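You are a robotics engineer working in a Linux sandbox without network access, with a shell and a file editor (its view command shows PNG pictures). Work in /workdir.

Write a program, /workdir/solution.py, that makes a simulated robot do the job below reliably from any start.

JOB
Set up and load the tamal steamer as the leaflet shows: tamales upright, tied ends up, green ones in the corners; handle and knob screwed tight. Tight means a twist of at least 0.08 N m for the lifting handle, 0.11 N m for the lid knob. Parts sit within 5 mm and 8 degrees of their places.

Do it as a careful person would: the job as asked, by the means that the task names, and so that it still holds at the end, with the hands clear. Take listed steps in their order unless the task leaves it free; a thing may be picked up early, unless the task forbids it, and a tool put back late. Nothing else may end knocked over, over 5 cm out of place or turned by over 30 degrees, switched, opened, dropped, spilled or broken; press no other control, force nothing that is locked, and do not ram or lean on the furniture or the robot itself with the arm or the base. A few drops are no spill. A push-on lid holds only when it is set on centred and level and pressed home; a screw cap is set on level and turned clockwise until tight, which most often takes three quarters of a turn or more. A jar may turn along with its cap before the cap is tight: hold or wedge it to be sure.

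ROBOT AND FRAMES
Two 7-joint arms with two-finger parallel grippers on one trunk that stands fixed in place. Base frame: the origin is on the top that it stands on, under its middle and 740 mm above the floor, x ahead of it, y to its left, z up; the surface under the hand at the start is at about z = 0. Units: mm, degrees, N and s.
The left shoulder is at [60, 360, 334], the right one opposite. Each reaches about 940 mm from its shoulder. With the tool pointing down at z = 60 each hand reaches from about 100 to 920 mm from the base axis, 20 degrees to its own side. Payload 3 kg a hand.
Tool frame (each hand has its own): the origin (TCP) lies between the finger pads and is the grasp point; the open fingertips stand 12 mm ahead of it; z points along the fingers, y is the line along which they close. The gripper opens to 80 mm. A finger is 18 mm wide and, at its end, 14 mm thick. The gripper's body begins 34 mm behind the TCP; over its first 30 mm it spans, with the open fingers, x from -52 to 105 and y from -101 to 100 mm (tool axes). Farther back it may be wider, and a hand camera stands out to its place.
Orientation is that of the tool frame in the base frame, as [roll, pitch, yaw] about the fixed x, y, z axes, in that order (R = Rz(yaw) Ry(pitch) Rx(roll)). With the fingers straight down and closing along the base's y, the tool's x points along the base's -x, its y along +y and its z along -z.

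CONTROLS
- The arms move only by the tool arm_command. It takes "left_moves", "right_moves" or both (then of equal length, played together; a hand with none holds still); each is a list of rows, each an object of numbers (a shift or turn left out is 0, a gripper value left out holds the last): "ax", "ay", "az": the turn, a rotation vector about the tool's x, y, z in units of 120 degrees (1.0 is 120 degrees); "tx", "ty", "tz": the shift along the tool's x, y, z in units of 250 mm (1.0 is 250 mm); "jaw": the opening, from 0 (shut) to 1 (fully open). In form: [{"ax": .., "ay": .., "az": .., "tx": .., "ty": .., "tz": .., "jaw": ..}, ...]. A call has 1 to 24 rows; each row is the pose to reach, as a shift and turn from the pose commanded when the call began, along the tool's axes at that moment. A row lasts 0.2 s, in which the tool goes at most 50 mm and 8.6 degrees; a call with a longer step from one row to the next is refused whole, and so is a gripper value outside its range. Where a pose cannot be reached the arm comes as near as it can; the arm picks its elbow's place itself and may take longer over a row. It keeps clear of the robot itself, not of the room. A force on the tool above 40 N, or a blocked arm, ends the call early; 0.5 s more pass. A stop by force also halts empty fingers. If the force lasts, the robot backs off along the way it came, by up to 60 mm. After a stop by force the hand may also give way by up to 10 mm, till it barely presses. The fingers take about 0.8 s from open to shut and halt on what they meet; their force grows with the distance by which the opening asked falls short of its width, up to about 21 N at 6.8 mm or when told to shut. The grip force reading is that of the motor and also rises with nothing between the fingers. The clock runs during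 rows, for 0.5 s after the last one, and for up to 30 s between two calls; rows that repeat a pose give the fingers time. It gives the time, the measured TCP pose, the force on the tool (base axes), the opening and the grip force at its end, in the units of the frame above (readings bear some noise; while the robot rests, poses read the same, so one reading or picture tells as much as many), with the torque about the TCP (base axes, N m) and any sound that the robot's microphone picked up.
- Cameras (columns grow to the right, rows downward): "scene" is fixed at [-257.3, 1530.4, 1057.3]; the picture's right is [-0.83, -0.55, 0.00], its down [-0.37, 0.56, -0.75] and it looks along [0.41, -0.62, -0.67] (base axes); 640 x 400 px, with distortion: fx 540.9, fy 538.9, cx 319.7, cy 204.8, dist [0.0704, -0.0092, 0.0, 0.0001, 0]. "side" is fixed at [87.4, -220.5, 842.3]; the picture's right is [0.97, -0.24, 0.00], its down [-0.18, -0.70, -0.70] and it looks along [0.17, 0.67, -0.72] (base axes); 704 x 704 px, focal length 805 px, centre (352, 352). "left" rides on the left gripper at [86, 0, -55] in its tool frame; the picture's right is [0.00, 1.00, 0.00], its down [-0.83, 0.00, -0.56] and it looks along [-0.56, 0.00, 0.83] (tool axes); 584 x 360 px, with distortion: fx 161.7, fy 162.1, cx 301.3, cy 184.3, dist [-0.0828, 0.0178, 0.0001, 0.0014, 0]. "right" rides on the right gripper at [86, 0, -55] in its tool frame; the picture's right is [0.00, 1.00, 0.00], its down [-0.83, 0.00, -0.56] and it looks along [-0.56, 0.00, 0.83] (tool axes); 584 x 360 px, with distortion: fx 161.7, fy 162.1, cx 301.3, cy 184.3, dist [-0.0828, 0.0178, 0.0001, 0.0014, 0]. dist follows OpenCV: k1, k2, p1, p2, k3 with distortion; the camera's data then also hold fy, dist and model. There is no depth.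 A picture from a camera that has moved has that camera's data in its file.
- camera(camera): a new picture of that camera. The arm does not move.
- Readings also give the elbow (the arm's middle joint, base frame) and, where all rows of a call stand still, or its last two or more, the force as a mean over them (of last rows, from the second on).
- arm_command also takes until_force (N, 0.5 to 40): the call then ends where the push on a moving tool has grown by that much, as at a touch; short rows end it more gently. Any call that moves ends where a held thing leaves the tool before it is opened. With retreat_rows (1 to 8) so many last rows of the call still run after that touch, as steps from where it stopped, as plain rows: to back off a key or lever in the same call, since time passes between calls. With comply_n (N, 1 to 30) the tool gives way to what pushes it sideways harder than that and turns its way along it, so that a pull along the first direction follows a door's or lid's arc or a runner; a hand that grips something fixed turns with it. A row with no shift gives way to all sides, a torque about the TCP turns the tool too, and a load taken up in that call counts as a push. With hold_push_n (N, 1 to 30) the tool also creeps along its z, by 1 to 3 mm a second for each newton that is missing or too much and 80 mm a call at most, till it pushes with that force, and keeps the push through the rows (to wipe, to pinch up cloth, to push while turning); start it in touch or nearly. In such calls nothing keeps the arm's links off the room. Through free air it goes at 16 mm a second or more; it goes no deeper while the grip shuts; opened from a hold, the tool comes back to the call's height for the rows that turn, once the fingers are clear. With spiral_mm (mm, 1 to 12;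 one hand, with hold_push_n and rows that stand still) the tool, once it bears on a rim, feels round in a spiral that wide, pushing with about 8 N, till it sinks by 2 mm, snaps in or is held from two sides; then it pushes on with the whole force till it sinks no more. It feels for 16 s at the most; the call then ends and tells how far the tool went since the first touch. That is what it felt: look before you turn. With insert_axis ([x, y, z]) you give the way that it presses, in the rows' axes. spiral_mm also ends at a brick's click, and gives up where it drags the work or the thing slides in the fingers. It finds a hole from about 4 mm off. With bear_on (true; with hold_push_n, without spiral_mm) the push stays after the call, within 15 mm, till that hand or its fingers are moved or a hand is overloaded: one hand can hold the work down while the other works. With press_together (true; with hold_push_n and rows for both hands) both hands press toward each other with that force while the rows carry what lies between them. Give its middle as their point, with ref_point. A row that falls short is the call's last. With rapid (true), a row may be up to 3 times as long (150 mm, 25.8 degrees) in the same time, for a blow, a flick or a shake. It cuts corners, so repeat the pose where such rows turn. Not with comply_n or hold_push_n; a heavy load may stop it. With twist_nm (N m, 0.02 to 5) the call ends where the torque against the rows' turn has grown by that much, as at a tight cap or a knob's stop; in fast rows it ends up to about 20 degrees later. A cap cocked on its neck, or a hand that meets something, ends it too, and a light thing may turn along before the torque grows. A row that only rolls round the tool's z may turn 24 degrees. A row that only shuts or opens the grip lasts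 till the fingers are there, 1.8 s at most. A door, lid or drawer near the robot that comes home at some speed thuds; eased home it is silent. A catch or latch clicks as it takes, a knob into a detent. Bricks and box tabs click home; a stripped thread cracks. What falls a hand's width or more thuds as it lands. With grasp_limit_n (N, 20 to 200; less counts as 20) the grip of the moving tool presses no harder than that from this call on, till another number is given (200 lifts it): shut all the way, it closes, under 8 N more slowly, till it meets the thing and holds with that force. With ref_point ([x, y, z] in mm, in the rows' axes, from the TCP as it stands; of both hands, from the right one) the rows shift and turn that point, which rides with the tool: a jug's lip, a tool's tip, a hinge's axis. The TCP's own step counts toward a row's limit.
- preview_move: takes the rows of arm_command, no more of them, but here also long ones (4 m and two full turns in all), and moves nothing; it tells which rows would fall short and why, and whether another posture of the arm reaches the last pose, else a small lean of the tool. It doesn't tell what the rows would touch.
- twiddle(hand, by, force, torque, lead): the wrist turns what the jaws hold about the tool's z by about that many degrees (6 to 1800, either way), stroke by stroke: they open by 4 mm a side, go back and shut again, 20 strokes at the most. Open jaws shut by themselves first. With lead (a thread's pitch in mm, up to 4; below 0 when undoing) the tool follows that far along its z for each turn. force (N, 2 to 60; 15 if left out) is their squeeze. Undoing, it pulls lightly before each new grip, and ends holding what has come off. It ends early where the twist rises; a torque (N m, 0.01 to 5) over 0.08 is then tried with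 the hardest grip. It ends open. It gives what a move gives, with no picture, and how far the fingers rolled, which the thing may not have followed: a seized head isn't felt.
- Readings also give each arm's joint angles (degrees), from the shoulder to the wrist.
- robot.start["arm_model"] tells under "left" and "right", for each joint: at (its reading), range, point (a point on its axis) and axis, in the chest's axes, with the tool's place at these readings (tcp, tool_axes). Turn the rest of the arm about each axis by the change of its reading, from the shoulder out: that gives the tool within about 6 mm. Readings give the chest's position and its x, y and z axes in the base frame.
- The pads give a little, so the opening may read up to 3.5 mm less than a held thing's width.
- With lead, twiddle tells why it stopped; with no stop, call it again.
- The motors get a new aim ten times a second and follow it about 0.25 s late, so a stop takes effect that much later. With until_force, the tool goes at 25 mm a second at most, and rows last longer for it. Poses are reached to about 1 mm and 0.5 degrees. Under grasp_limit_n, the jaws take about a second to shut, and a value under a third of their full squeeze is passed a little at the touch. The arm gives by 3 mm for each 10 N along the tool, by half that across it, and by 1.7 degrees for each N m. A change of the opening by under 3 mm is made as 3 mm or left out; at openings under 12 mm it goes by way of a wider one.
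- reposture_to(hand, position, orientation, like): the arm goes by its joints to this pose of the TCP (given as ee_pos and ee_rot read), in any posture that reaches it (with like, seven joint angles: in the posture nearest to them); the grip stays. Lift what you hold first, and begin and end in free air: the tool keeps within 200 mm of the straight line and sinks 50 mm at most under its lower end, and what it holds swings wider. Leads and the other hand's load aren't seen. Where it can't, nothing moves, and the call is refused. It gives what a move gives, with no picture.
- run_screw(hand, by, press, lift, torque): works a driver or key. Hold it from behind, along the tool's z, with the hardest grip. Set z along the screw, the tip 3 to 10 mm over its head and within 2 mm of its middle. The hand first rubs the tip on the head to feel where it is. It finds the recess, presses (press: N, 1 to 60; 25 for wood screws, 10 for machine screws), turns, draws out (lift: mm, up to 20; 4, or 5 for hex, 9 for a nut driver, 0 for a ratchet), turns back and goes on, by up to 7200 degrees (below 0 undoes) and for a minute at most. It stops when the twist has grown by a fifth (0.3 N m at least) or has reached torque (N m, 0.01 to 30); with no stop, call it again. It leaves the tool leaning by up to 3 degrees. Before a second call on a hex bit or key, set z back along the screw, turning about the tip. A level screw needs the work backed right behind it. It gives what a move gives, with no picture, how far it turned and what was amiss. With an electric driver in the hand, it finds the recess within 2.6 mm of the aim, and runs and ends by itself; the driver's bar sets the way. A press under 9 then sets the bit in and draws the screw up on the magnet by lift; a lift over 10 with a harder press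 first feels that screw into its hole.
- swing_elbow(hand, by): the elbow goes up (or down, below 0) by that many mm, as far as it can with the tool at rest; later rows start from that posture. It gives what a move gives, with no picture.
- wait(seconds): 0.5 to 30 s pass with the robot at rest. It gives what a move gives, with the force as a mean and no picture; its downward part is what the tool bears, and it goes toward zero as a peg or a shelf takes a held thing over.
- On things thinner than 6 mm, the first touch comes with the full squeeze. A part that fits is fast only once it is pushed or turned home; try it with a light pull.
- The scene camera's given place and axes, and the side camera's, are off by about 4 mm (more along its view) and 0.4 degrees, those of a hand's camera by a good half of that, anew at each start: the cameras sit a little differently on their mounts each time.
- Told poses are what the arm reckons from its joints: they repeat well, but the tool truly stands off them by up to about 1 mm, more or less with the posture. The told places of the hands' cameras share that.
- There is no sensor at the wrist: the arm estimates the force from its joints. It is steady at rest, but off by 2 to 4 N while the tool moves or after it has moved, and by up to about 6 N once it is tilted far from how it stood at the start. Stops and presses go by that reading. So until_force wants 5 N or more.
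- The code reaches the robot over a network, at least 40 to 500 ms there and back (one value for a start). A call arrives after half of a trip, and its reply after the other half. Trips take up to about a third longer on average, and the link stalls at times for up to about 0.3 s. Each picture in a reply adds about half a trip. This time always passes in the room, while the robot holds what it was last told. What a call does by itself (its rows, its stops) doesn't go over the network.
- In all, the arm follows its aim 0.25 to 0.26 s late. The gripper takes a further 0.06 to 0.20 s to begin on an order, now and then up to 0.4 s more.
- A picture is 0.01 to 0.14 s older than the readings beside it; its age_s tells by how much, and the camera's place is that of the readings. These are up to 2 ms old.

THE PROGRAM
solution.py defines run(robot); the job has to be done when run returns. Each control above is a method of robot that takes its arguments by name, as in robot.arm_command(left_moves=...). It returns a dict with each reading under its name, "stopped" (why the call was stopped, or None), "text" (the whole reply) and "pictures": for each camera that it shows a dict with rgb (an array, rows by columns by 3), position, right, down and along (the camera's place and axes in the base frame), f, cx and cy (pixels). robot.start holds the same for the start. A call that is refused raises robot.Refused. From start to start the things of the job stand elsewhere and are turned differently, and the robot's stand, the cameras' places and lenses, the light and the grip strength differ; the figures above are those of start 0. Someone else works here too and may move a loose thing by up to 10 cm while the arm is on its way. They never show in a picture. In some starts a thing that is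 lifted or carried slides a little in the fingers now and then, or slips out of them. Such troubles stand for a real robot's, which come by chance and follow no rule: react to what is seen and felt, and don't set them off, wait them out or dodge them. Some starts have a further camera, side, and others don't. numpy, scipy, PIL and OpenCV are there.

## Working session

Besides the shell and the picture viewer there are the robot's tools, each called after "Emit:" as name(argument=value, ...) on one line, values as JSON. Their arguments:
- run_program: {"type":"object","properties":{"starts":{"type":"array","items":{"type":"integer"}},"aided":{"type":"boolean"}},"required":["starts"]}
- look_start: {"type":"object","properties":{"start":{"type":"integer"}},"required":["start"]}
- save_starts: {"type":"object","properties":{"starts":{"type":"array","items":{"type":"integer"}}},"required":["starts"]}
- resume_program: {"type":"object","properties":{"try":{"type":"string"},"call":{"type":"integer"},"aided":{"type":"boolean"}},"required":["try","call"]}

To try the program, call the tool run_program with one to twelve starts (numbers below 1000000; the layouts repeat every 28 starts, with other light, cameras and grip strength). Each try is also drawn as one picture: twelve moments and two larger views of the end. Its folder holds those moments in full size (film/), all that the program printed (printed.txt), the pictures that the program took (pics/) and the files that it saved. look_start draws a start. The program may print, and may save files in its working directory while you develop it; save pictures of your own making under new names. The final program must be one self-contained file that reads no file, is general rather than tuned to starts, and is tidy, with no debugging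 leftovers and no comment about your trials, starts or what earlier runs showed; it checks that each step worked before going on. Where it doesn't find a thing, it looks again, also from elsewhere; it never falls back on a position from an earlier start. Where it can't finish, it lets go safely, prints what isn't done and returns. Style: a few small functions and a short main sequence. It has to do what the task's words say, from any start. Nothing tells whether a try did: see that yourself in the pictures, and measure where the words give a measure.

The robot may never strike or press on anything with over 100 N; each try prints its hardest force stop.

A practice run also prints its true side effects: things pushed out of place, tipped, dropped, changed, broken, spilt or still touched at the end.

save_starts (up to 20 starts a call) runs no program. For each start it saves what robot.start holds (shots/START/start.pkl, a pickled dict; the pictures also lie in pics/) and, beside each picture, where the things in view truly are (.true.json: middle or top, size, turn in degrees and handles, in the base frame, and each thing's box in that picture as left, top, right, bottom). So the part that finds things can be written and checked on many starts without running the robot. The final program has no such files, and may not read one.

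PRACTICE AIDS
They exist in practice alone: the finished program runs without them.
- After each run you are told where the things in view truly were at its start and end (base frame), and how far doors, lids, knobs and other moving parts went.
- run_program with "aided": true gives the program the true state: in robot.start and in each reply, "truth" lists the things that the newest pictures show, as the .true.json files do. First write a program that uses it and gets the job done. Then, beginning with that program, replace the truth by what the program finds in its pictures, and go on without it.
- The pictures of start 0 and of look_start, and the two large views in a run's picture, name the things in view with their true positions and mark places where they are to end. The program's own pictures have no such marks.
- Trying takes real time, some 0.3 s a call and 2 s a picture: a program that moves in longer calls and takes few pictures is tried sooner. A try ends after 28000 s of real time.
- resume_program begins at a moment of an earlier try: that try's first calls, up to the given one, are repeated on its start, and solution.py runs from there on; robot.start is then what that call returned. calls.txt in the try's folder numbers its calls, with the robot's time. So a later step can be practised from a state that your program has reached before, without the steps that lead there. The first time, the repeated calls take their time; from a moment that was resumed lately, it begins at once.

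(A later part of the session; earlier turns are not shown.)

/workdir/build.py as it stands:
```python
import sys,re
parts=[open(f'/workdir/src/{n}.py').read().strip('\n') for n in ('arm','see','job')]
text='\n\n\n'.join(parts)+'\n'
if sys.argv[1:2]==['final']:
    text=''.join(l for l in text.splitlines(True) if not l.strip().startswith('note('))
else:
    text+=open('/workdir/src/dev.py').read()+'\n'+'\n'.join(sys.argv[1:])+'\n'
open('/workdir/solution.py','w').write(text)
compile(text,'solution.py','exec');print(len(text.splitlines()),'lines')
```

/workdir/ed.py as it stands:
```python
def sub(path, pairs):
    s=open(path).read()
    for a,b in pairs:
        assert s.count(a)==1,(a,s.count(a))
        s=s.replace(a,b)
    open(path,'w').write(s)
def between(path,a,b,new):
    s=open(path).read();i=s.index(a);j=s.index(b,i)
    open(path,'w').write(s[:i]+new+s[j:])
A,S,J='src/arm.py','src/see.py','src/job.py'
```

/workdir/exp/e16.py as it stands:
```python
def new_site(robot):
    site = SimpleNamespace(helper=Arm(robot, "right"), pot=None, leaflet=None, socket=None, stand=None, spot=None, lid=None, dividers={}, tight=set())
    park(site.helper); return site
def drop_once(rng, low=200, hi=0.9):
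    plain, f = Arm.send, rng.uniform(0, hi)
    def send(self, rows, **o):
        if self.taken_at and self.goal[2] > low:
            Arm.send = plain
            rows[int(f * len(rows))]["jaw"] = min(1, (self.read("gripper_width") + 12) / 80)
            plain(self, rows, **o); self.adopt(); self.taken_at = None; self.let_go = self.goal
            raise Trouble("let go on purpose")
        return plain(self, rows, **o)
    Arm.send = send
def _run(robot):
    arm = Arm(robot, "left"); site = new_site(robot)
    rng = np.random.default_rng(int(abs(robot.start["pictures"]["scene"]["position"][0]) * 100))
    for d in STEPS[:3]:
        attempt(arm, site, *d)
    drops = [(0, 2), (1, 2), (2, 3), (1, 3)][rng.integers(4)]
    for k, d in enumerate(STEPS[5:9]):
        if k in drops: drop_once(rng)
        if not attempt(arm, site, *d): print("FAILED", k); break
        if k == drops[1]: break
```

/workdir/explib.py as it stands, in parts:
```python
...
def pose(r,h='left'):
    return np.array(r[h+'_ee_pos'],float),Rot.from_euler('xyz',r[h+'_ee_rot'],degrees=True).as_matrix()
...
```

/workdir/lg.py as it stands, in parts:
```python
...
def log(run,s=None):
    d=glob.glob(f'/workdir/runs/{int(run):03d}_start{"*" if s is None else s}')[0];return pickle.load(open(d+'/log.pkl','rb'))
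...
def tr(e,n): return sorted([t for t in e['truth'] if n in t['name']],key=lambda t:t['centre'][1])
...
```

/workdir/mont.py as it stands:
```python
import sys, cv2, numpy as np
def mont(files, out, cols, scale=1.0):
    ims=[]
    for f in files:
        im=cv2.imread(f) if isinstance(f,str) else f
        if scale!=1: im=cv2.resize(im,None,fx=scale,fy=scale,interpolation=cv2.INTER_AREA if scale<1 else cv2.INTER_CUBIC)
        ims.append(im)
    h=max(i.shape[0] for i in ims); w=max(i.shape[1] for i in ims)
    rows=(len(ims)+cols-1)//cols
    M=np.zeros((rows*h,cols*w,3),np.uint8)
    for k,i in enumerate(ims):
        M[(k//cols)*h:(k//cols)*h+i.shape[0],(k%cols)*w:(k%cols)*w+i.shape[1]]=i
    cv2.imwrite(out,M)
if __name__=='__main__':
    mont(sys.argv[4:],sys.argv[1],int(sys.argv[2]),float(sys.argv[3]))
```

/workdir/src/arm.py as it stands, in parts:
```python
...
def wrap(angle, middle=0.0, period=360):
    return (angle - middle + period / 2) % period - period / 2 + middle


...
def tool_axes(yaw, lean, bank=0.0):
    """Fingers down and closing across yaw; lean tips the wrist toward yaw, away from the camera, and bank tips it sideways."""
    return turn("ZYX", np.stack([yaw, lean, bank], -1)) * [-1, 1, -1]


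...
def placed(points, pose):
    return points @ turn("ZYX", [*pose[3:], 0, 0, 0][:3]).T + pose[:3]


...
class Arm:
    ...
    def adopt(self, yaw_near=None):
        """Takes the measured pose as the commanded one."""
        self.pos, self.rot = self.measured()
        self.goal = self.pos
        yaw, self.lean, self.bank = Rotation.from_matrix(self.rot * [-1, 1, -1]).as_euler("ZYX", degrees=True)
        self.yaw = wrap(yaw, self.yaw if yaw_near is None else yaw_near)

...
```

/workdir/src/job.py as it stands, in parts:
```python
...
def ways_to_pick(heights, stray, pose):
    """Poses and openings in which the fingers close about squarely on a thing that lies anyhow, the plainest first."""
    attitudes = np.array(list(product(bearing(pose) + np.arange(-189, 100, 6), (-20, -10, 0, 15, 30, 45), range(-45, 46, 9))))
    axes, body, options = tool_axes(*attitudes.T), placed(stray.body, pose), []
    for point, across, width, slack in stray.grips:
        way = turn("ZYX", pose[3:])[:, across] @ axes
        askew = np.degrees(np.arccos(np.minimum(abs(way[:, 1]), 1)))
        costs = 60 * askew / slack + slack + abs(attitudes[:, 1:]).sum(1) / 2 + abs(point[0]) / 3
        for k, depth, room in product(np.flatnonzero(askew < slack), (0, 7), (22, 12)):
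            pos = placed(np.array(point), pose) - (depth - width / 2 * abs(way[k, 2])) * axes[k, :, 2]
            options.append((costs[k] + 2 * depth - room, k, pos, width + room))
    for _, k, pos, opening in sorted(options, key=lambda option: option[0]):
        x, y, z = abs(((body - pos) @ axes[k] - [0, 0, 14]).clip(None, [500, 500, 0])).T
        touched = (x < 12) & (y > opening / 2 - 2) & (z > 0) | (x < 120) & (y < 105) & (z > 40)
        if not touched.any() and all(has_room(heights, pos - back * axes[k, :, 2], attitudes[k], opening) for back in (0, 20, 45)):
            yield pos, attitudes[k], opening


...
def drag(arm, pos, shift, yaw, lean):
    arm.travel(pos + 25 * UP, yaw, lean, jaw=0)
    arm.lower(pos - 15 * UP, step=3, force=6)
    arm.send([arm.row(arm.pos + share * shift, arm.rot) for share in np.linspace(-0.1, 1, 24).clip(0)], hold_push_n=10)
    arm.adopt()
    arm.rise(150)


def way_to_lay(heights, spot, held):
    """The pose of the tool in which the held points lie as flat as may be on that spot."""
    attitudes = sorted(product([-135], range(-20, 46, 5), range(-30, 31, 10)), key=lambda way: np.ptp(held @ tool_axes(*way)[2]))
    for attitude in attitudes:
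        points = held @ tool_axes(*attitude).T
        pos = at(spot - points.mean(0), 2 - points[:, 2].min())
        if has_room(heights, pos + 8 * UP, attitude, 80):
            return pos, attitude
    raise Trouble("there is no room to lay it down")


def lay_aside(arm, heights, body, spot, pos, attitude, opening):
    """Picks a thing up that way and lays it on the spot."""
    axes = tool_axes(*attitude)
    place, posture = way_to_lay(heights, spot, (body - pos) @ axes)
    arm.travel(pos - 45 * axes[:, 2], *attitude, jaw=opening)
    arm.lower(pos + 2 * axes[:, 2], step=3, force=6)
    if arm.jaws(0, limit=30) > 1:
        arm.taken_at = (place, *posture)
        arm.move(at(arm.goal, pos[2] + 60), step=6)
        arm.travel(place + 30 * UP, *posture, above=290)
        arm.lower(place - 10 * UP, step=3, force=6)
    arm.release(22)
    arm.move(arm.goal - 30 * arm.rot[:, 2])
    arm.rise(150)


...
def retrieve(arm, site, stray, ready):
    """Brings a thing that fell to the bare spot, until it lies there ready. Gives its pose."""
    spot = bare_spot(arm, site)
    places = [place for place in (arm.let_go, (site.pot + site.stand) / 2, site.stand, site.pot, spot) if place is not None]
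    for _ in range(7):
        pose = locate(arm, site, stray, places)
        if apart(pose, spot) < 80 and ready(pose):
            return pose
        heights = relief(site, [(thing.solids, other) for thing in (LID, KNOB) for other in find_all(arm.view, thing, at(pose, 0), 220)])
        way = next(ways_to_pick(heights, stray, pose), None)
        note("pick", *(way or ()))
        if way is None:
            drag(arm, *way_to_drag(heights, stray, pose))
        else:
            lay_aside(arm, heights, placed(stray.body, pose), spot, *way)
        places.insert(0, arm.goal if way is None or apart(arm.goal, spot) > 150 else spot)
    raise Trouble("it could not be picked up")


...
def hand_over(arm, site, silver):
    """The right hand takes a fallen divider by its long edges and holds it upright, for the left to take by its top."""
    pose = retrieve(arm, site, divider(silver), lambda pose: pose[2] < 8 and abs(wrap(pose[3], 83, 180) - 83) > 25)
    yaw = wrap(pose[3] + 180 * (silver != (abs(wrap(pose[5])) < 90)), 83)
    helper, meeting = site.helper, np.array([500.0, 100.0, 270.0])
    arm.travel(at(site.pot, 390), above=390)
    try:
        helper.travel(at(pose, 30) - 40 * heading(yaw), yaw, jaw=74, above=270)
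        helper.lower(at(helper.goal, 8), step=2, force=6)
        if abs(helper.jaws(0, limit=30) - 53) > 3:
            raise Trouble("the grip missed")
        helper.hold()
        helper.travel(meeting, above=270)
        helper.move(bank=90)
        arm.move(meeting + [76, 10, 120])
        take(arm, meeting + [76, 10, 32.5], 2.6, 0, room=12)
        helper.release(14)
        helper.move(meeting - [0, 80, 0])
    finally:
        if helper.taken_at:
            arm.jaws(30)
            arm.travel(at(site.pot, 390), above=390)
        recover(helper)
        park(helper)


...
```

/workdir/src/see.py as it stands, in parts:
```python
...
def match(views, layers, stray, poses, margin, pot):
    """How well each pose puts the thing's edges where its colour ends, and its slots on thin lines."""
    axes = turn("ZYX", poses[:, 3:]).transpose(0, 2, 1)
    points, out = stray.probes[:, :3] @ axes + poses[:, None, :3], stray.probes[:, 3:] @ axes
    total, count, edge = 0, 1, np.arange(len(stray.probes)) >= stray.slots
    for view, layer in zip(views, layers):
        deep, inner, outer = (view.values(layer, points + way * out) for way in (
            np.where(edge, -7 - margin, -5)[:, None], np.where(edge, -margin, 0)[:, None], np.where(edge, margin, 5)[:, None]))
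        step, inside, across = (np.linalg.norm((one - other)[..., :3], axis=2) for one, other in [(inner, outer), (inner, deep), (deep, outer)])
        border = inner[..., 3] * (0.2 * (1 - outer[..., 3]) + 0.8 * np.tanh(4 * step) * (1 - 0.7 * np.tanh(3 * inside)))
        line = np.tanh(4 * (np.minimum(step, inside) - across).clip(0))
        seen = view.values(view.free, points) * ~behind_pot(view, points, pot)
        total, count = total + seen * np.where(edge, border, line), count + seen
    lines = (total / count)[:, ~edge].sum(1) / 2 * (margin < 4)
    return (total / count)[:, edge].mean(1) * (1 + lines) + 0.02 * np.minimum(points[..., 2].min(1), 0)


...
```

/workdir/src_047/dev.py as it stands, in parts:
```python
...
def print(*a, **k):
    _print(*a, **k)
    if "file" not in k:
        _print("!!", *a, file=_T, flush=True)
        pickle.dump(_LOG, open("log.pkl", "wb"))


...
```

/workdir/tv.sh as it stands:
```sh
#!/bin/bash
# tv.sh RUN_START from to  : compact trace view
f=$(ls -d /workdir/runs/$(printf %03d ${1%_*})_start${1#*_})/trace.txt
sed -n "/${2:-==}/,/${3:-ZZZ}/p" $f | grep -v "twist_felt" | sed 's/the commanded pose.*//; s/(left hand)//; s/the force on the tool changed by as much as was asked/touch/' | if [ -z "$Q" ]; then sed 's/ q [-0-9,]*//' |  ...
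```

```bash
cd /workdir && cat > p8.py <<'E'
from ed import *
sub(J,[("(0, 7), (22, 12))","(0, 7, 11), (22, 12))"),
("""hold_push_n=10)
    arm.adopt()""","""hold_push_n=10)
    arm.send([{"tz": -8 / 250}])
    arm.adopt()"""),
("""def way_to_lay(heights, spot, held):
    \"\"\"The pose of the tool in which the held points lie as flat as may be on that spot.\"\"\"
    attitudes = sorted(product([-135], range(-20, 46, 5), range(-30, 31, 10)), key=lambda way: np.ptp(held @ tool_axes(*way)[2]))
    for attitude in attitudes:
""","""def way_to_lay(heights, spot, held, yaw):
    \"\"\"The pose of the tool, at about that yaw, in which the held points lie as flat as may be on the spot.\"\"\"
    attitudes = product(wrap(yaw + np.array([0, 30, -30]), -110, 180), range(-20, 46, 5), range(-30, 31, 10))
    for attitude in sorted(attitudes, key=lambda way: round(np.ptp(held @ tool_axes(*way)[2]))):
"""),
("def lay_aside(arm, heights, body, spot, pos, attitude, opening):","def lay_aside(arm, heights, stray, pose, spot, pos, attitude, opening):"),
("way_to_lay(heights, spot, (body - pos) @ axes)","way_to_lay(heights, spot, (placed(stray.body, pose) - pos) @ axes, attitude[0] - pose[3])"),
("lay_aside(arm, heights, placed(stray.body, pose), spot, *way)","lay_aside(arm, heights, stray, pose, spot, *way)"),
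("abs(wrap(pose[3], 83, 180) - 83) > 25","abs(wrap(pose[3] - 85, 0, 180)) > 21"),("< 90)), 83)","< 90)), 85)"),
])
sub(S,[("+ 0.02 * np.minimum(points[..., 2].min(1), 0)","+ 0.05 * np.minimum(points[..., 2].min(1) - 1, 0)")])
E
python3 p8.py; python3 build.py "$(cat exp/e16.py)"
```

```text
1404 lines
```

Emit:
run_program(starts=[2,4,6,13,15,17], aided=true)

```text
start 2: the program ran to its end; ended at 528 s after 317 calls; force stops 0; side effects: none; picture: runs/055_start2/film.png
truly, at the start (base frame, mm): tamal steamer pot middle [303.0, 570.0, 49.0], turned -94.0 degrees; steaming rack middle [141.0, 923.0, 25.0], turned -125.0 degrees; silver divider middle [340.0, 734.0, 33.0], turned 0.0 degrees; red divider middle [340.0, 802.0, 33.0], turned 0.0 degrees; silver divider middle [340.0, 700.0, 33.0], turned 0.0 degrees; red divider middle [340.0, 768.0, 33.0], turned 0.0 degrees; banana-leaf tamal middle [368.0, 403.0, 28.0], turned -90.0 degrees; banana-leaf tamal middle [372.0, 337.0, 28.0], turned -85.0 degrees; banana-leaf tamal middle [375.0, 265.0, 28.0], turned -88.0 degrees; banana-leaf tamal middle [378.0, 199.0, 28.0], turned -83.0 degrees; corn-husk tamal middle [233.0, 401.0, 28.0], turned -84.0 degrees; corn-husk tamal middle [237.0, 327.0, 28.0], turned -89.0 degrees; corn-husk tamal middle [240.0, 260.0, 28.0], turned -86.0 degrees; corn-husk tamal middle [244.0, 185.0, 28.0], turned -91.0 degrees; domed steamer lid middle [530.0, 940.0, 34.0], turned -71.0 degrees; lifting handle middle [195.0, 780.0, 39.0], turned -90.0 degrees
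truly, at the end (base frame, mm): tamal steamer pot middle [303.0, 570.0, 49.0], turned -94.0 degrees; steaming rack middle [304.0, 571.0, 29.0], turned -124.0 degrees; silver divider middle [280.0, 571.0, 51.0], turned 86.0 degrees; red divider middle [305.0, 594.0, 51.0], turned -4.0 degrees; silver divider middle [327.0, 568.0, 51.0], turned 86.0 degrees; red divider middle [301.0, 547.0, 51.0], turned 176.0 degrees; banana-leaf tamal middle [368.0, 403.0, 28.0], turned -90.0 degrees; banana-leaf tamal middle [372.0, 337.0, 28.0], turned -85.0 degrees; banana-leaf tamal middle [375.0, 265.0, 28.0], turned -88.0 degrees; banana-leaf tamal middle [378.0, 199.0, 28.0], turned -83.0 degrees; corn-husk tamal middle [233.0, 401.0, 28.0], turned -84.0 degrees; corn-husk tamal middle [237.0, 327.0, 28.0], turned -89.0 degrees; corn-husk tamal middle [240.0, 260.0, 28.0], turned -86.0 degrees; corn-husk tamal middle [244.0, 185.0, 28.0], turned -91.0 degrees; domed steamer lid middle [530.0, 940.0, 34.0], turned -71.0 degrees; lifting handle middle [304.0, 571.0, 84.0], turned 86.0 degrees
Trouble with a red divider: let go on purpose.
Trouble with a red divider: let go on purpose.

start 4: the program ran to its end; ended at 1723 s after 1079 calls; force stops 4, the hardest at 53 N; side effects: none; picture: runs/055_start4/film.png
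truly, at the start (base frame, mm): tamal steamer pot middle [298.0, 534.0, 49.0], turned -88.0 degrees; steaming rack middle [258.0, 926.0, 25.0], turned -94.0 degrees; silver divider middle [340.0, 734.0, 33.0], turned 0.0 degrees; red divider middle [340.0, 802.0, 33.0], turned 0.0 degrees; silver divider middle [340.0, 700.0, 33.0], turned 0.0 degrees; red divider middle [340.0, 768.0, 33.0], turned 0.0 degrees; banana-leaf tamal middle [401.0, 339.0, 28.0], turned -104.0 degrees; banana-leaf tamal middle [389.0, 274.0, 28.0], turned -99.0 degrees; banana-leaf tamal middle [375.0, 203.0, 28.0], turned -102.0 degrees; banana-leaf tamal middle [362.0, 139.0, 28.0], turned -97.0 degrees; corn-husk tamal middle [270.0, 370.0, 28.0], turned -98.0 degrees; corn-husk tamal middle [255.0, 297.0, 28.0], turned -103.0 degrees; corn-husk tamal middle [243.0, 230.0, 28.0], turned -100.0 degrees; corn-husk tamal middle [228.0, 158.0, 28.0], turned -105.0 degrees; domed steamer lid middle [490.0, 932.0, 34.0], turned -100.0 degrees; lifting handle middle [195.0, 780.0, 39.0], turned -90.0 degrees
truly, at the end (base frame, mm): tamal steamer pot middle [302.0, 558.0, 49.0], turned -88.0 degrees; steaming rack middle [225.0, 775.0, 54.0], turned -133.0 degrees; silver divider middle [340.0, 736.0, 33.0], turned 0.0 degrees; red divider middle [366.0, 804.0, 33.0], turned 0.0 degrees; silver divider middle [388.0, 712.0, 49.0], turned -180.0 degrees; red divider middle [341.0, 768.0, 33.0], turned 0.0 degrees; banana-leaf tamal middle [392.0, 337.0, 28.0], turned -124.0 degrees; banana-leaf tamal middle [389.0, 274.0, 28.0], turned -99.0 degrees; banana-leaf tamal middle [375.0, 203.0, 28.0], turned -102.0 degrees; banana-leaf tamal middle [362.0, 139.0, 28.0], turned -97.0 degrees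; corn-husk tamal middle [270.0, 370.0, 28.0], turned -98.0 degrees; corn-husk tamal middle [256.0, 297.0, 28.0], turned -103.0 degrees; corn-husk tamal middle [243.0, 231.0, 28.0], turned -100.0 degrees; corn-husk tamal middle [228.0, 158.0, 28.0], turned -105.0 degrees; domed steamer lid middle [490.0, 932.0, 34.0], turned -100.0 degrees; lifting handle middle [202.0, 785.0, 103.0], turned -89.0 degrees
Trouble with the lifting handle: it does not go into its place.
Trouble with the lifting handle: the arm fell short of a pose.
Trouble after the lifting handle: the arm fell short of a pose.
Trouble with the lifting handle: it was lost from sight.
Trouble with the lifting handle: the arm fell short of a pose.
Trouble with the lifting handle: the arm fell short of a pose.
Trouble after the lifting handle: the arm fell short of a pose.
Trouble with the lifting handle: it was lost from sight.
Trouble with a silver divider: the hand met something on its way.
Trouble after a silver divider: let go on purpose.
Trouble with a silver divider: it does not go into its place.
Trouble with a silver divider: it does not go into its place.
Trouble with a silver divider: it does not go into its place.
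Trouble with a silver divider: it does not go into its place.
Trouble with a silver divider: it is nowhere to be seen.
FAILED 0

start 6: the program ran to its end; ended at 974 s after 458 calls; force stops 0; side effects: none; picture: runs/055_start6/film.png
truly, at the start (base frame, mm): tamal steamer pot middle [354.0, 587.0, 49.0], turned -90.0 degrees; steaming rack middle [268.0, 967.0, 25.0], turned -70.0 degrees; silver divider middle [340.0, 734.0, 33.0], turned 0.0 degrees; red divider middle [340.0, 802.0, 33.0], turned 0.0 degrees; silver divider middle [340.0, 700.0, 33.0], turned 0.0 degrees; red divider middle [340.0, 768.0, 33.0], turned 0.0 degrees; banana-leaf tamal middle [411.0, 335.0, 28.0], turned -115.0 degrees; banana-leaf tamal middle [386.0, 274.0, 28.0], turned -110.0 degrees; banana-leaf tamal middle [359.0, 207.0, 28.0], turned -113.0 degrees; banana-leaf tamal middle [334.0, 146.0, 28.0], turned -108.0 degrees; corn-husk tamal middle [288.0, 391.0, 28.0], turned -109.0 degrees; corn-husk tamal middle [260.0, 322.0, 28.0], turned -114.0 degrees; corn-husk tamal middle [234.0, 259.0, 28.0], turned -111.0 degrees; corn-husk tamal middle [206.0, 191.0, 28.0], turned -116.0 degrees; domed steamer lid middle [490.0, 952.0, 34.0], turned -97.0 degrees; lifting handle middle [195.0, 780.0, 39.0], turned -90.0 degrees
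truly, at the end (base frame, mm): tamal steamer pot middle [354.0, 587.0, 49.0], turned -90.0 degrees; steaming rack middle [354.0, 586.0, 29.0], turned -71.0 degrees; silver divider middle [331.0, 587.0, 51.0], turned -90.0 degrees; red divider middle [354.0, 610.0, 51.0], turned 180.0 degrees; silver divider middle [378.0, 587.0, 51.0], turned -90.0 degrees; red divider middle [355.0, 564.0, 51.0], turned 0.0 degrees; banana-leaf tamal middle [411.0, 335.0, 28.0], turned -115.0 degrees; banana-leaf tamal middle [386.0, 274.0, 28.0], turned -110.0 degrees; banana-leaf tamal middle [359.0, 207.0, 28.0], turned -113.0 degrees; banana-leaf tamal middle [334.0, 146.0, 28.0], turned -108.0 degrees; corn-husk tamal middle [288.0, 391.0, 28.0], turned -109.0 degrees; corn-husk tamal middle [260.0, 322.0, 28.0], turned -114.0 degrees; corn-husk tamal middle [234.0, 259.0, 28.0], turned -111.0 degrees; corn-husk tamal middle [206.0, 191.0, 28.0], turned -116.0 degrees; domed steamer lid middle [490.0, 952.0, 34.0], turned -97.0 degrees; lifting handle middle [215.0, 774.0, 19.0], turned -92.0 degrees
Trouble with the lifting handle: it slipped out of the fingers.
Trouble with the lifting handle: the arm fell short of a pose.
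Trouble with the lifting handle: the arm fell short of a pose.
Trouble with the lifting handle: the arm fell short of a pose.
Trouble with the lifting handle: the arm fell short of a pose.
Trouble with the lifting handle: the arm fell short of a pose.
Trouble with a silver divider: let go on purpose.
Trouble with a red divider: let go on purpose.

start 13: the program ran to its end; ended at 734 s after 398 calls; force stops 0; side effects: none; picture: runs/055_start13/film.png
truly, at the start (base frame, mm): tamal steamer pot middle [299.0, 569.0, 49.0], turned -91.0 degrees; steaming rack middle [129.0, 919.0, 25.0], turned -81.0 degrees; silver divider middle [340.0, 734.0, 33.0], turned 0.0 degrees; red divider middle [340.0, 802.0, 33.0], turned 0.0 degrees; silver divider middle [340.0, 700.0, 33.0], turned 0.0 degrees; red divider middle [340.0, 768.0, 33.0], turned 0.0 degrees; banana-leaf tamal middle [367.0, 365.0, 28.0], turned -102.0 degrees; banana-leaf tamal middle [357.0, 300.0, 28.0], turned -97.0 degrees; banana-leaf tamal middle [346.0, 228.0, 28.0], turned -100.0 degrees; banana-leaf tamal middle [336.0, 163.0, 28.0], turned -95.0 degrees; corn-husk tamal middle [235.0, 391.0, 28.0], turned -96.0 degrees; corn-husk tamal middle [223.0, 317.0, 28.0], turned -101.0 degrees; corn-husk tamal middle [213.0, 251.0, 28.0], turned -98.0 degrees; corn-husk tamal middle [201.0, 177.0, 28.0], turned -103.0 degrees; domed steamer lid middle [561.0, 933.0, 34.0], turned -64.0 degrees; lifting handle middle [195.0, 780.0, 39.0], turned -90.0 degrees
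truly, at the end (base frame, mm): tamal steamer pot middle [299.0, 569.0, 49.0], turned -91.0 degrees; steaming rack middle [300.0, 573.0, 29.0], turned -81.0 degrees; silver divider middle [275.0, 571.0, 51.0], turned 89.0 degrees; red divider middle [299.0, 594.0, 51.0], turned 179.0 degrees; silver divider middle [322.0, 570.0, 51.0], turned 89.0 degrees; red divider middle [299.0, 546.0, 51.0], turned -1.0 degrees; banana-leaf tamal middle [367.0, 365.0, 28.0], turned -102.0 degrees; banana-leaf tamal middle [357.0, 300.0, 28.0], turned -97.0 degrees; banana-leaf tamal middle [346.0, 228.0, 28.0], turned -100.0 degrees; banana-leaf tamal middle [336.0, 163.0, 28.0], turned -95.0 degrees; corn-husk tamal middle [235.0, 391.0, 28.0], turned -96.0 degrees; corn-husk tamal middle [223.0, 317.0, 28.0], turned -101.0 degrees; corn-husk tamal middle [213.0, 251.0, 28.0], turned -98.0 degrees; corn-husk tamal middle [201.0, 177.0, 28.0], turned -103.0 degrees; domed steamer lid middle [561.0, 933.0, 34.0], turned -64.0 degrees; lifting handle middle [300.0, 573.0, 84.0], turned 87.0 degrees
Trouble with a red divider: let go on purpose.
Trouble with a red divider: let go on purpose.
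Trouble with a red divider: the grip missed.

start 15: the program ran to its end; ended at 988 s after 505 calls; force stops 0; side effects: none; picture: runs/055_start15/film.png
truly, at the start (base frame, mm): tamal steamer pot middle [352.0, 545.0, 49.0], turned -96.0 degrees; steaming rack middle [122.0, 912.0, 25.0], turned -63.0 degrees; silver divider middle [340.0, 734.0, 33.0], turned 0.0 degrees; red divider middle [340.0, 802.0, 33.0], turned 0.0 degrees; silver divider middle [340.0, 700.0, 33.0], turned 0.0 degrees; red divider middle [340.0, 768.0, 33.0], turned 0.0 degrees; banana-leaf tamal middle [354.0, 353.0, 28.0], turned -101.0 degrees; banana-leaf tamal middle [345.0, 288.0, 28.0], turned -96.0 degrees; banana-leaf tamal middle [335.0, 216.0, 28.0], turned -99.0 degrees; banana-leaf tamal middle [326.0, 151.0, 28.0], turned -94.0 degrees; corn-husk tamal middle [221.0, 376.0, 28.0], turned -95.0 degrees; corn-husk tamal middle [211.0, 303.0, 28.0], turned -100.0 degrees; corn-husk tamal middle [201.0, 236.0, 28.0], turned -97.0 degrees; corn-husk tamal middle [191.0, 162.0, 28.0], turned -102.0 degrees; domed steamer lid middle [454.0, 950.0, 34.0], turned -83.0 degrees; lifting handle middle [195.0, 780.0, 39.0], turned -90.0 degrees
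truly, at the end (base frame, mm): tamal steamer pot middle [350.0, 537.0, 49.0], turned -97.0 degrees; steaming rack middle [350.0, 541.0, 29.0], turned -64.0 degrees; silver divider middle [326.0, 540.0, 51.0], turned 83.0 degrees; red divider middle [350.0, 655.0, 9.0], turned 0.0 degrees; silver divider middle [373.0, 535.0, 51.0], turned 83.0 degrees; red divider middle [348.0, 514.0, 51.0], turned 174.0 degrees; banana-leaf tamal middle [354.0, 353.0, 28.0], turned -101.0 degrees; banana-leaf tamal middle [345.0, 288.0, 28.0], turned -96.0 degrees; banana-leaf tamal middle [335.0, 216.0, 28.0], turned -99.0 degrees; banana-leaf tamal middle [326.0, 151.0, 28.0], turned -94.0 degrees; corn-husk tamal middle [221.0, 376.0, 28.0], turned -95.0 degrees; corn-husk tamal middle [211.0, 303.0, 28.0], turned -100.0 degrees; corn-husk tamal middle [201.0, 236.0, 28.0], turned -97.0 degrees; corn-husk tamal middle [191.0, 162.0, 28.0], turned -102.0 degrees; domed steamer lid middle [454.0, 950.0, 34.0], turned -83.0 degrees; lifting handle middle [350.0, 541.0, 84.0], turned 77.0 degrees
Trouble with a red divider: let go on purpose.
Trouble with a red divider: it does not go into its place.
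Trouble with a red divider: let go on purpose.
Trouble with a red divider: the hand has no room where it lies.
Trouble with a red divider: the hand has no room where it lies.
Trouble with a red divider: the hand has no room where it lies.
Trouble with a red divider: the hand has no room where it lies.
Trouble with a red divider: the hand has no room where it lies.
FAILED 3

start 17: the program ran to its end; ended at 756 s after 386 calls; force stops 0; side effects: none; picture: runs/055_start17/film.png
truly, at the start (base frame, mm): tamal steamer pot middle [338.0, 531.0, 49.0], turned -94.0 degrees; steaming rack middle [228.0, 933.0, 25.0], turned -108.0 degrees; silver divider middle [340.0, 734.0, 33.0], turned 0.0 degrees; red divider middle [340.0, 802.0, 33.0], turned 0.0 degrees; silver divider middle [340.0, 700.0, 33.0], turned 0.0 degrees; red divider middle [340.0, 768.0, 33.0], turned 0.0 degrees; banana-leaf tamal middle [406.0, 342.0, 28.0], turned -98.0 degrees; banana-leaf tamal middle [400.0, 277.0, 28.0], turned -93.0 degrees; banana-leaf tamal middle [394.0, 205.0, 28.0], turned -96.0 degrees; banana-leaf tamal middle [389.0, 139.0, 28.0], turned -91.0 degrees; corn-husk tamal middle [272.0, 359.0, 28.0], turned -92.0 degrees; corn-husk tamal middle [266.0, 285.0, 28.0], turned -97.0 degrees; corn-husk tamal middle [260.0, 218.0, 28.0], turned -94.0 degrees; corn-husk tamal middle [254.0, 144.0, 28.0], turned -99.0 degrees; domed steamer lid middle [473.0, 950.0, 34.0], turned -80.0 degrees; lifting handle middle [195.0, 780.0, 39.0], turned -90.0 degrees
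truly, at the end (base frame, mm): tamal steamer pot middle [338.0, 531.0, 49.0], turned -94.0 degrees; steaming rack middle [341.0, 530.0, 29.0], turned -109.0 degrees; silver divider middle [315.0, 533.0, 51.0], turned -94.0 degrees; red divider middle [340.0, 802.0, 33.0], turned 0.0 degrees; silver divider middle [362.0, 528.0, 51.0], turned 86.0 degrees; red divider middle [353.0, 651.0, 2.0], turned 5.0 degrees; banana-leaf tamal middle [406.0, 342.0, 28.0], turned -98.0 degrees; banana-leaf tamal middle [400.0, 277.0, 28.0], turned -93.0 degrees; banana-leaf tamal middle [394.0, 205.0, 28.0], turned -96.0 degrees; banana-leaf tamal middle [389.0, 139.0, 28.0], turned -91.0 degrees; corn-husk tamal middle [272.0, 359.0, 28.0], turned -92.0 degrees; corn-husk tamal middle [266.0, 285.0, 28.0], turned -97.0 degrees; corn-husk tamal middle [260.0, 218.0, 28.0], turned -94.0 degrees; corn-husk tamal middle [254.0, 144.0, 28.0], turned -99.0 degrees; domed steamer lid middle [473.0, 950.0, 34.0], turned -80.0 degrees; lifting handle middle [341.0, 530.0, 84.0], turned 76.0 degrees
Trouble with a silver divider: it slipped out of the fingers.
Trouble with a silver divider: let go on purpose.
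Trouble with a red divider: let go on purpose.
Trouble with a red divider: the hand has no room where it lies.
Trouble with a red divider: the hand has no room where it lies.
Trouble with a red divider: the hand has no room where it lies.
Trouble with a red divider: the hand has no room where it lies.
Trouble with a red divider: the hand has no room where it lies.
FAILED 2
```

```bash
cd /workdir && ./tv.sh 55_4 "== the lifting" "fell short" | grep -v "  look" | cut -c1-135 | sed -n '1,22p;$p' ; echo ...; ./tv.sh 55_4 "does not go" "fell short" | head -8 | cut -c1-135; python3 - <<'E'
from lg import *
L=log(55,4)
for k,e in enumerate(L[8:16],8): print(k,e['tag'],[(t['name'][:6],t['centre'],t['tilt']) for t in tr(e,'rack')+tr(e,'handle')+tr(e,'pot')])
E
Q=1 ./tv.sh 55_6 "slipped" "fell short" | grep -v "  look" | cut -c1-135 | tail -8
```

```text
== the lifting handle {}
   # close [195.28, 779.98, 0.0, 0.0]
90 l jaws<take n1 194.3,779.5,115.0 y90 l-0 F -1.4,-1.7,0.6 T 0.2 w 43.0 0.0
93 l lower<reach_round n5 195.4,779.8,67.9 y90 l-0 F 0.0,0.9,1.8 T 0.13 w 43.0 0.1
94 l jaws<take n1 195.4,779.8,68.0 y90 l-0 F -1.2,0.2,1.8 T 0.1 w 22.8 42.9
101 l lower<seat n9 299.1,535.5,116.5 y126 l-0 F -0.9,0.9,2.2 T 0.03 w 22.8 43.0 stopped in row 8 : touch; 
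102 l lower<seat n4 299.0,535.6,116.5 y126 l-0 F 0.1,0.3,2.6 T -0.04 w 22.8 42.6 stopped in row 3 : touch; 
103 l seat<start_handle n1 299.0,535.5,126.5 y126 l-0 F -0.9,-1.5,-2.3 T 0.05 w 22.8 42.9
106 l lower<seat n9 299.4,533.3,116.5 y126 l-0 F 1.0,0.1,1.8 T 0.16 w 22.8 42.6 stopped in row 8 : touch; 
108 l lower<seat n4 299.5,533.5,116.5 y126 l-0 F 0.7,-0.4,1.7 T 0.12 w 22.8 43.5 stopped in row 3 : touch; 
108 l seat<start_handle n1 299.2,533.0,127.1 y126 l-0 F 0.7,0.9,-3.9 T -0.01 w 22.8 43.3
112 l lower<seat n9 297.7,536.6,116.4 y126 l-0 F -1.4,1.1,-0.4 T 0.18 w 22.8 43.2 stopped in row 7 : touch; 
113 l lower<seat n4 297.5,536.6,116.5 y126 l-0 F -1.0,-0.2,-1.4 T 0.19 w 22.8 43.7 stopped in row 2 : touch; 
114 l seat<start_handle n1 297.3,536.4,126.9 y126 l-0 F 0.9,0.8,-2.0 T 0.11 w 22.8 42.9
117 l lower<seat n9 299.4,535.8,116.7 y126 l0 F 0.2,0.2,-1.0 T 0.09 w 22.8 42.7 stopped in row 7 : touch; 
118 l lower<seat n4 299.5,536.1,116.6 y126 l0 F -1.0,-0.3,0.2 T 0.1 w 22.8 43.3 stopped in row 3 : touch; 
119 l seat<start_handle n1 299.5,535.8,126.6 y127 l0 F -1.8,0.5,-2.0 T 0.01 w 22.8 43.1
122 l lower<seat n9 297.0,534.5,116.9 y126 l-0 F -0.1,0.0,-1.6 T 0.12 w 22.8 42.7 stopped in row 7 : touch; 
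123 l lower<seat n4 297.2,534.7,116.7 y126 l-0 F -0.8,-0.6,-0.3 T 0.1 w 22.8 42.8 stopped in row 2 : touch; 
124 l seat<start_handle n1 296.8,534.6,126.7 y126 l-0 F -0.9,2.0,-1.8 T -0.01 w 22.8 42.8
127 l lower<seat n9 301.2,534.4,116.6 y126 l-0 F 0.4,-1.2,-0.2 T 0.18 w 22.8 43.4 stopped in row 7 : touch; 
128 l lower<seat n4 301.3,534.3,116.5 y126 l-0 F -1.2,-1.1,0.7 T 0.19 w 22.8 43.6 stopped in row 2 : touch; 
!! Trouble with the lifting handle: the arm fell short of a pose.
...
!! Trouble with the lifting handle: it does not go into its place.
213 l lower<recover n12 191.4,788.6,124.2 y90 l-1 F -2.2,0.7,2.3 T 0.01 w 27.3 42.6 stopped in row 2 : touch; 
214 l lower<recover n12 191.4,788.4,124.2 y90 l-1 F -0.2,0.4,0.5 T 0.07 w 27.3 43.4 stopped in row 3 : touch; 
215 l jaws<release n1 191.3,788.5,124.1 y90 l-1 F 0.1,-0.2,0.3 T 0.07 w 37.4 0.0
217 l recover n3 191.0,787.6,235.1 y90 l-1 F -0.5,0.6,0.9 T 0.12 w 37.4 0.1
   look 14
   # pot [297.68, 535.65, 0.0, 2.57]
   # rack None
8 look_down [('steami', [258.0, 926.0, 25.0], 0), ('liftin', [195.0, 780.0, 39.0], 0), ('tamal ', [298.0, 534.0, 49.0], 0)]
9 look_down [('steami', [258.0, 926.0, 25.0], 0), ('liftin', [195.0, 780.0, 39.0], 0), ('tamal ', [298.0, 534.0, 49.0], 0)]
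10 close_in [('steami', [258.0, 926.0, 25.0], 0), ('liftin', [195.0, 780.0, 39.0], 0), ('tamal ', [298.0, 534.0, 49.0], 0)]
11 look_down [('steami', [299.0, 535.0, 29.0], 0), ('liftin', [195.0, 780.0, 39.0], 0), ('tamal ', [298.0, 534.0, 49.0], 0)]
12 look_down [('steami', [299.0, 535.0, 29.0], 0), ('liftin', [195.0, 780.0, 39.0], 0), ('tamal ', [298.0, 534.0, 49.0], 0)]
13 close_in [('steami', [299.0, 535.0, 29.0], 0), ('liftin', [195.0, 780.0, 39.0], 0), ('tamal ', [298.0, 534.0, 49.0], 0)]
14 look_down [('steami', [225.0, 774.0, 54.0], 27), ('liftin', [202.0, 784.0, 103.0], 27), ('tamal ', [298.0, 535.0, 49.0], 0)]
15 look_down [('steami', [225.0, 774.0, 54.0], 27), ('liftin', [202.0, 784.0, 103.0], 27), ('tamal ', [298.0, 535.0, 49.0], 0)]
   # pot [354.84, 586.34, 0.0, 0.21]
   # rack [354.72, 585.13, 24.4, 109.75]
   # head 0.7200000286102295
123 l travel<look_down n1 355.1,640.8,210.5 y90 l34 F 1.9,-0.7,-0.4 T -0.04 w 79.9 0.2 q -60,2,8,134,21,73,27
129 l travel<look_down n24 329.2,758.9,306.4 y-90 l34 F 1.6,-0.7,-1.7 T 0.12 w 79.9 0.0 q -56,-18,1,150,-46,26,-107
134 l travel<look_down n14 521.5,259.9,266.5 y1 l34 F 1.1,0.1,-0.7 T -0.06 w 79.9 0.0 q -33,17,46,111,-3,91,17
138 l travel<close_in n13 292.6,287.4,214.6 y82 l3 F 0.5,-0.9,0.1 T 0.08 w 49.9 0.1 q -39,-90,64,174,67,95,49
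!! Trouble with the lifting handle: the arm fell short of a pose.
```

```bash
cd /workdir; wc -l src/*.py; cat src/arm.py
```

```text
  208 src/arm.py
   67 src/dev.py
  629 src/job.py
  476 src/see.py
 1380 total
"""Sets up and loads the tamal steamer with the left arm and the camera on its hand."""
from collections import namedtuple
from contextlib import suppress
from functools import partial
from itertools import product
from types import SimpleNamespace

import cv2
import numpy as np
from scipy.optimize import least_squares
from scipy.spatial.transform import Rotation

UP = np.array([0.0, 0.0, 1.0])
SHOULDER = np.array([60.0, 360.0, 334.0])
CAMERA = np.array([86.0, 0.0, -55.0])
OVERHEAD = 34.0


class Trouble(Exception):
    pass


# Geometry. A pose is (x, y, z, yaw), with pitch and roll if need be; models are lists of convex solids, given by their corners.

def turn(axis, degrees):
    return Rotation.from_euler(axis, degrees, degrees=True).as_matrix()


def heading(yaw):
    return np.array([np.cos(np.radians(yaw)), np.sin(np.radians(yaw)), 0.0])


def bearing(point):
    return np.degrees(np.arctan2(point[1] - SHOULDER[1], point[0] - SHOULDER[0]))


def wrap(angle, middle=0.0, period=360):
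    return (angle - middle + period / 2) % period - period / 2 + middle


def at(point, z):
    return np.array([point[0], point[1], z], float)


def apart(one, other):
    return np.hypot(one[0] - other[0], one[1] - other[1])


def tool_axes(yaw, lean, bank=0.0):
    """Fingers down and closing across yaw; lean tips the wrist toward yaw, away from the camera, and bank tips it sideways."""
    return turn("ZYX", np.stack([yaw, lean, bank], -1)) * [-1, 1, -1]


def overhead(camera, yaw):
    """The tool's pose with which the hand camera looks straight down from that point."""
    return np.asarray(camera, float) - tool_axes(yaw, OVERHEAD) @ CAMERA, yaw, OVERHEAD


def placed(points, pose):
    return points @ turn("ZYX", [*pose[3:], 0, 0, 0][:3]).T + pose[:3]


def circle(radius, z, count=48, depth=None):
    angle = np.arange(count) * 2 * np.pi / count
    return np.c_[radius * np.cos(angle), (depth or radius) * np.sin(angle), np.full(count, z)]


def lathe(*sections, count=48, flatten=1.0):
    return np.vstack([circle(flatten * radius, z, count, radius) for radius, z in sections])


def tube(one, other, radius):
    ball = lathe(*[(radius * np.cos(a), radius * np.sin(a)) for a in (-1.2, -0.6, 0, 0.6, 1.2)], count=12)
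    return np.vstack([ball + one, ball + other])


def box(x, y, z, spacing=1000):
    ticks = [np.linspace(low, high, 2 + int((high - low) / spacing)) for low, high in (x, y, z)]
    return np.stack(np.meshgrid(*ticks), -1).reshape(-1, 3)


# Motion

class Arm:
    def __init__(self, robot, side):
        self.robot, self.side, self.reply = robot, side, robot.start
        self.yaw, self.mount, self.table = 0.0, np.zeros(6), np.full(3, 180.0)
        self.strength, self.taken_at, self.let_go, self.view = None, None, None, None
        self.adopt()

    def read(self, name):
        return self.reply[f"{self.side}_{name}"]

    def measured(self):
        return np.array(self.read("ee_pos"), float), turn("xyz", self.read("ee_rot"))

    def adopt(self, yaw_near=None):
        """Takes the measured pose as the commanded one."""
        self.pos, self.rot = self.measured()
        self.goal = self.pos
        yaw, self.lean, self.bank = Rotation.from_matrix(self.rot * [-1, 1, -1]).as_euler("ZYX", degrees=True)
        self.yaw = wrap(yaw, self.yaw if yaw_near is None else yaw_near)

    def row(self, pos, rot):
        shift = self.rot.T @ (pos - self.pos) / 250
        twist = Rotation.from_matrix(self.rot.T @ rot).as_rotvec(degrees=True) / 120
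        return dict(zip(("tx", "ty", "tz", "ax", "ay", "az"), map(float, [*shift, *twist])))

    def send(self, rows, **options):
        self.reply = self.robot.arm_command(**{f"{self.side}_moves": rows}, **options)
        stopped = self.reply["stopped"]
        if stopped:
            self.adopt()
            if "left the tool" in stopped:
                self.taken_at, self.let_go = None, self.goal
                raise Trouble("it slipped out of the fingers")
        return stopped

    def arrive(self, waypoint):
        """Checks that the waypoint was reached and corrects a share of the error with the next move."""
        self.goal, (self.yaw, self.lean, self.bank) = waypoint[:3], waypoint[3:]
        pos, rot = self.measured()
        aimed = tool_axes(*waypoint[3:])
        gap = Rotation.from_matrix(aimed.T @ rot).as_rotvec(degrees=True)
        if np.linalg.norm(pos - self.goal) > 6 or np.linalg.norm(gap) > 3:
            self.adopt()
            raise Trouble("the arm fell short of a pose")
        self.pos = self.goal + 0.3 * (pos - self.goal)
        self.rot = aimed @ Rotation.from_rotvec(0.3 * gap, degrees=True).as_matrix()

    def move(self, pos=None, yaw=None, lean=None, bank=None, jaw=None, step=40, **options):
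        """A straight move. With until_force it tells whether it ended at a touch."""
        here = (self.goal, self.yaw, self.lean, self.bank)
        way = np.hstack([0 * old if new is None else new - old for old, new in zip(here, (pos, yaw, lean, bank))])
        count = max(1, int(np.ceil(max(np.linalg.norm(way[:3]) / step, np.hypot(abs(way[3]) + abs(way[5]), way[4]) / 7.5))))
        path = [np.hstack(here) + way * (k + 1) / count for k in range(count)]
        for first in range(0, count, 24):
            part = path[first:first + 24]
            rows = [self.row(p[:3], tool_axes(*p[3:])) for p in part]
            if jaw is not None:
                rows[0]["jaw"] = jaw / 80
            if self.send(rows, **options):
                if "until_force" in options:
                    return True
                raise Trouble("the hand met something on its way")
            self.arrive(part[-1])
        return False

    def rise(self, height):
        if self.goal[2] < height - 2:
            self.move(at(self.goal, height))

    def lower(self, pos, step=5, force=10):
        """A move that ends at a touch; a touch counts when it is felt twice."""
        for _ in range(2):
            if not self.move(pos, step=step, until_force=force):
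                return

    def travel(self, pos, yaw=0.0, lean=0.0, bank=0.0, jaw=None, above=210):
        """Up, across and down; a short way is taken directly, a long one keeps away from the table's far side."""
        if apart(pos, self.goal) > 30 or abs(yaw - self.yaw) > 30:
            self.rise(above)
            over, far = at(pos, max(above, pos[2])), abs(pos[1] - self.goal[1]) > 250
            if far and self.goal[0] > 530:
                self.move(np.r_[450, self.goal[1:]])
            if far and pos[0] > 530:
                self.move(np.r_[450, over[1:]], yaw, lean, bank)
            self.move(over, yaw, lean, bank, jaw)
        if np.linalg.norm(np.r_[pos - self.goal, yaw - self.yaw, lean - self.lean, bank - self.bank]) > 0.05:
            self.move(pos, yaw, lean, bank, jaw)

    def straighten_elbow(self):
        if abs(self.read("joint angles")[2]) > 35:
            with suppress(Trouble):
                self.rise(270)
            neutral = [-bearing(self.goal), 0, 0, 150, 0, 60, self.yaw - bearing(self.goal)]
            self.reply = self.robot.reposture_to(hand=self.side, position=self.read("ee_pos"), orientation=self.read("ee_rot"),
                                                 like=[float(angle) for angle in neutral])
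            self.adopt()

    def jaws(self, opening, limit=200):
        self.send([{"jaw": opening / 80}], grasp_limit_n=limit)
        return self.read("gripper_width")

    def reach_round(self, pos, slack=2.5):
        """Goes down with the open fingers on either side of a thing."""
        self.lower(pos)
        if np.linalg.norm(self.goal - pos) > slack:
            raise Trouble("the fingers met something")

    def hold(self):
        self.taken_at = (self.goal, self.yaw, self.lean)

    def release(self, margin=10):
        self.taken_at, self.let_go = None, self.goal if self.taken_at else self.let_go
        self.jaws(min(80, self.read("gripper_width") + margin))

    def look(self):
        picture = self.robot.camera(camera=self.side)["pictures"][self.side]
        self.view = View(picture, self.measured(), self.read("gripper_width"), self.mount, self.table)
        return self.view

    def look_down(self, camera, yaw=0.0, above=210):
        self.straighten_elbow()
        self.travel(*overhead(camera, yaw), jaw=80, above=above)
        return self.look()
```

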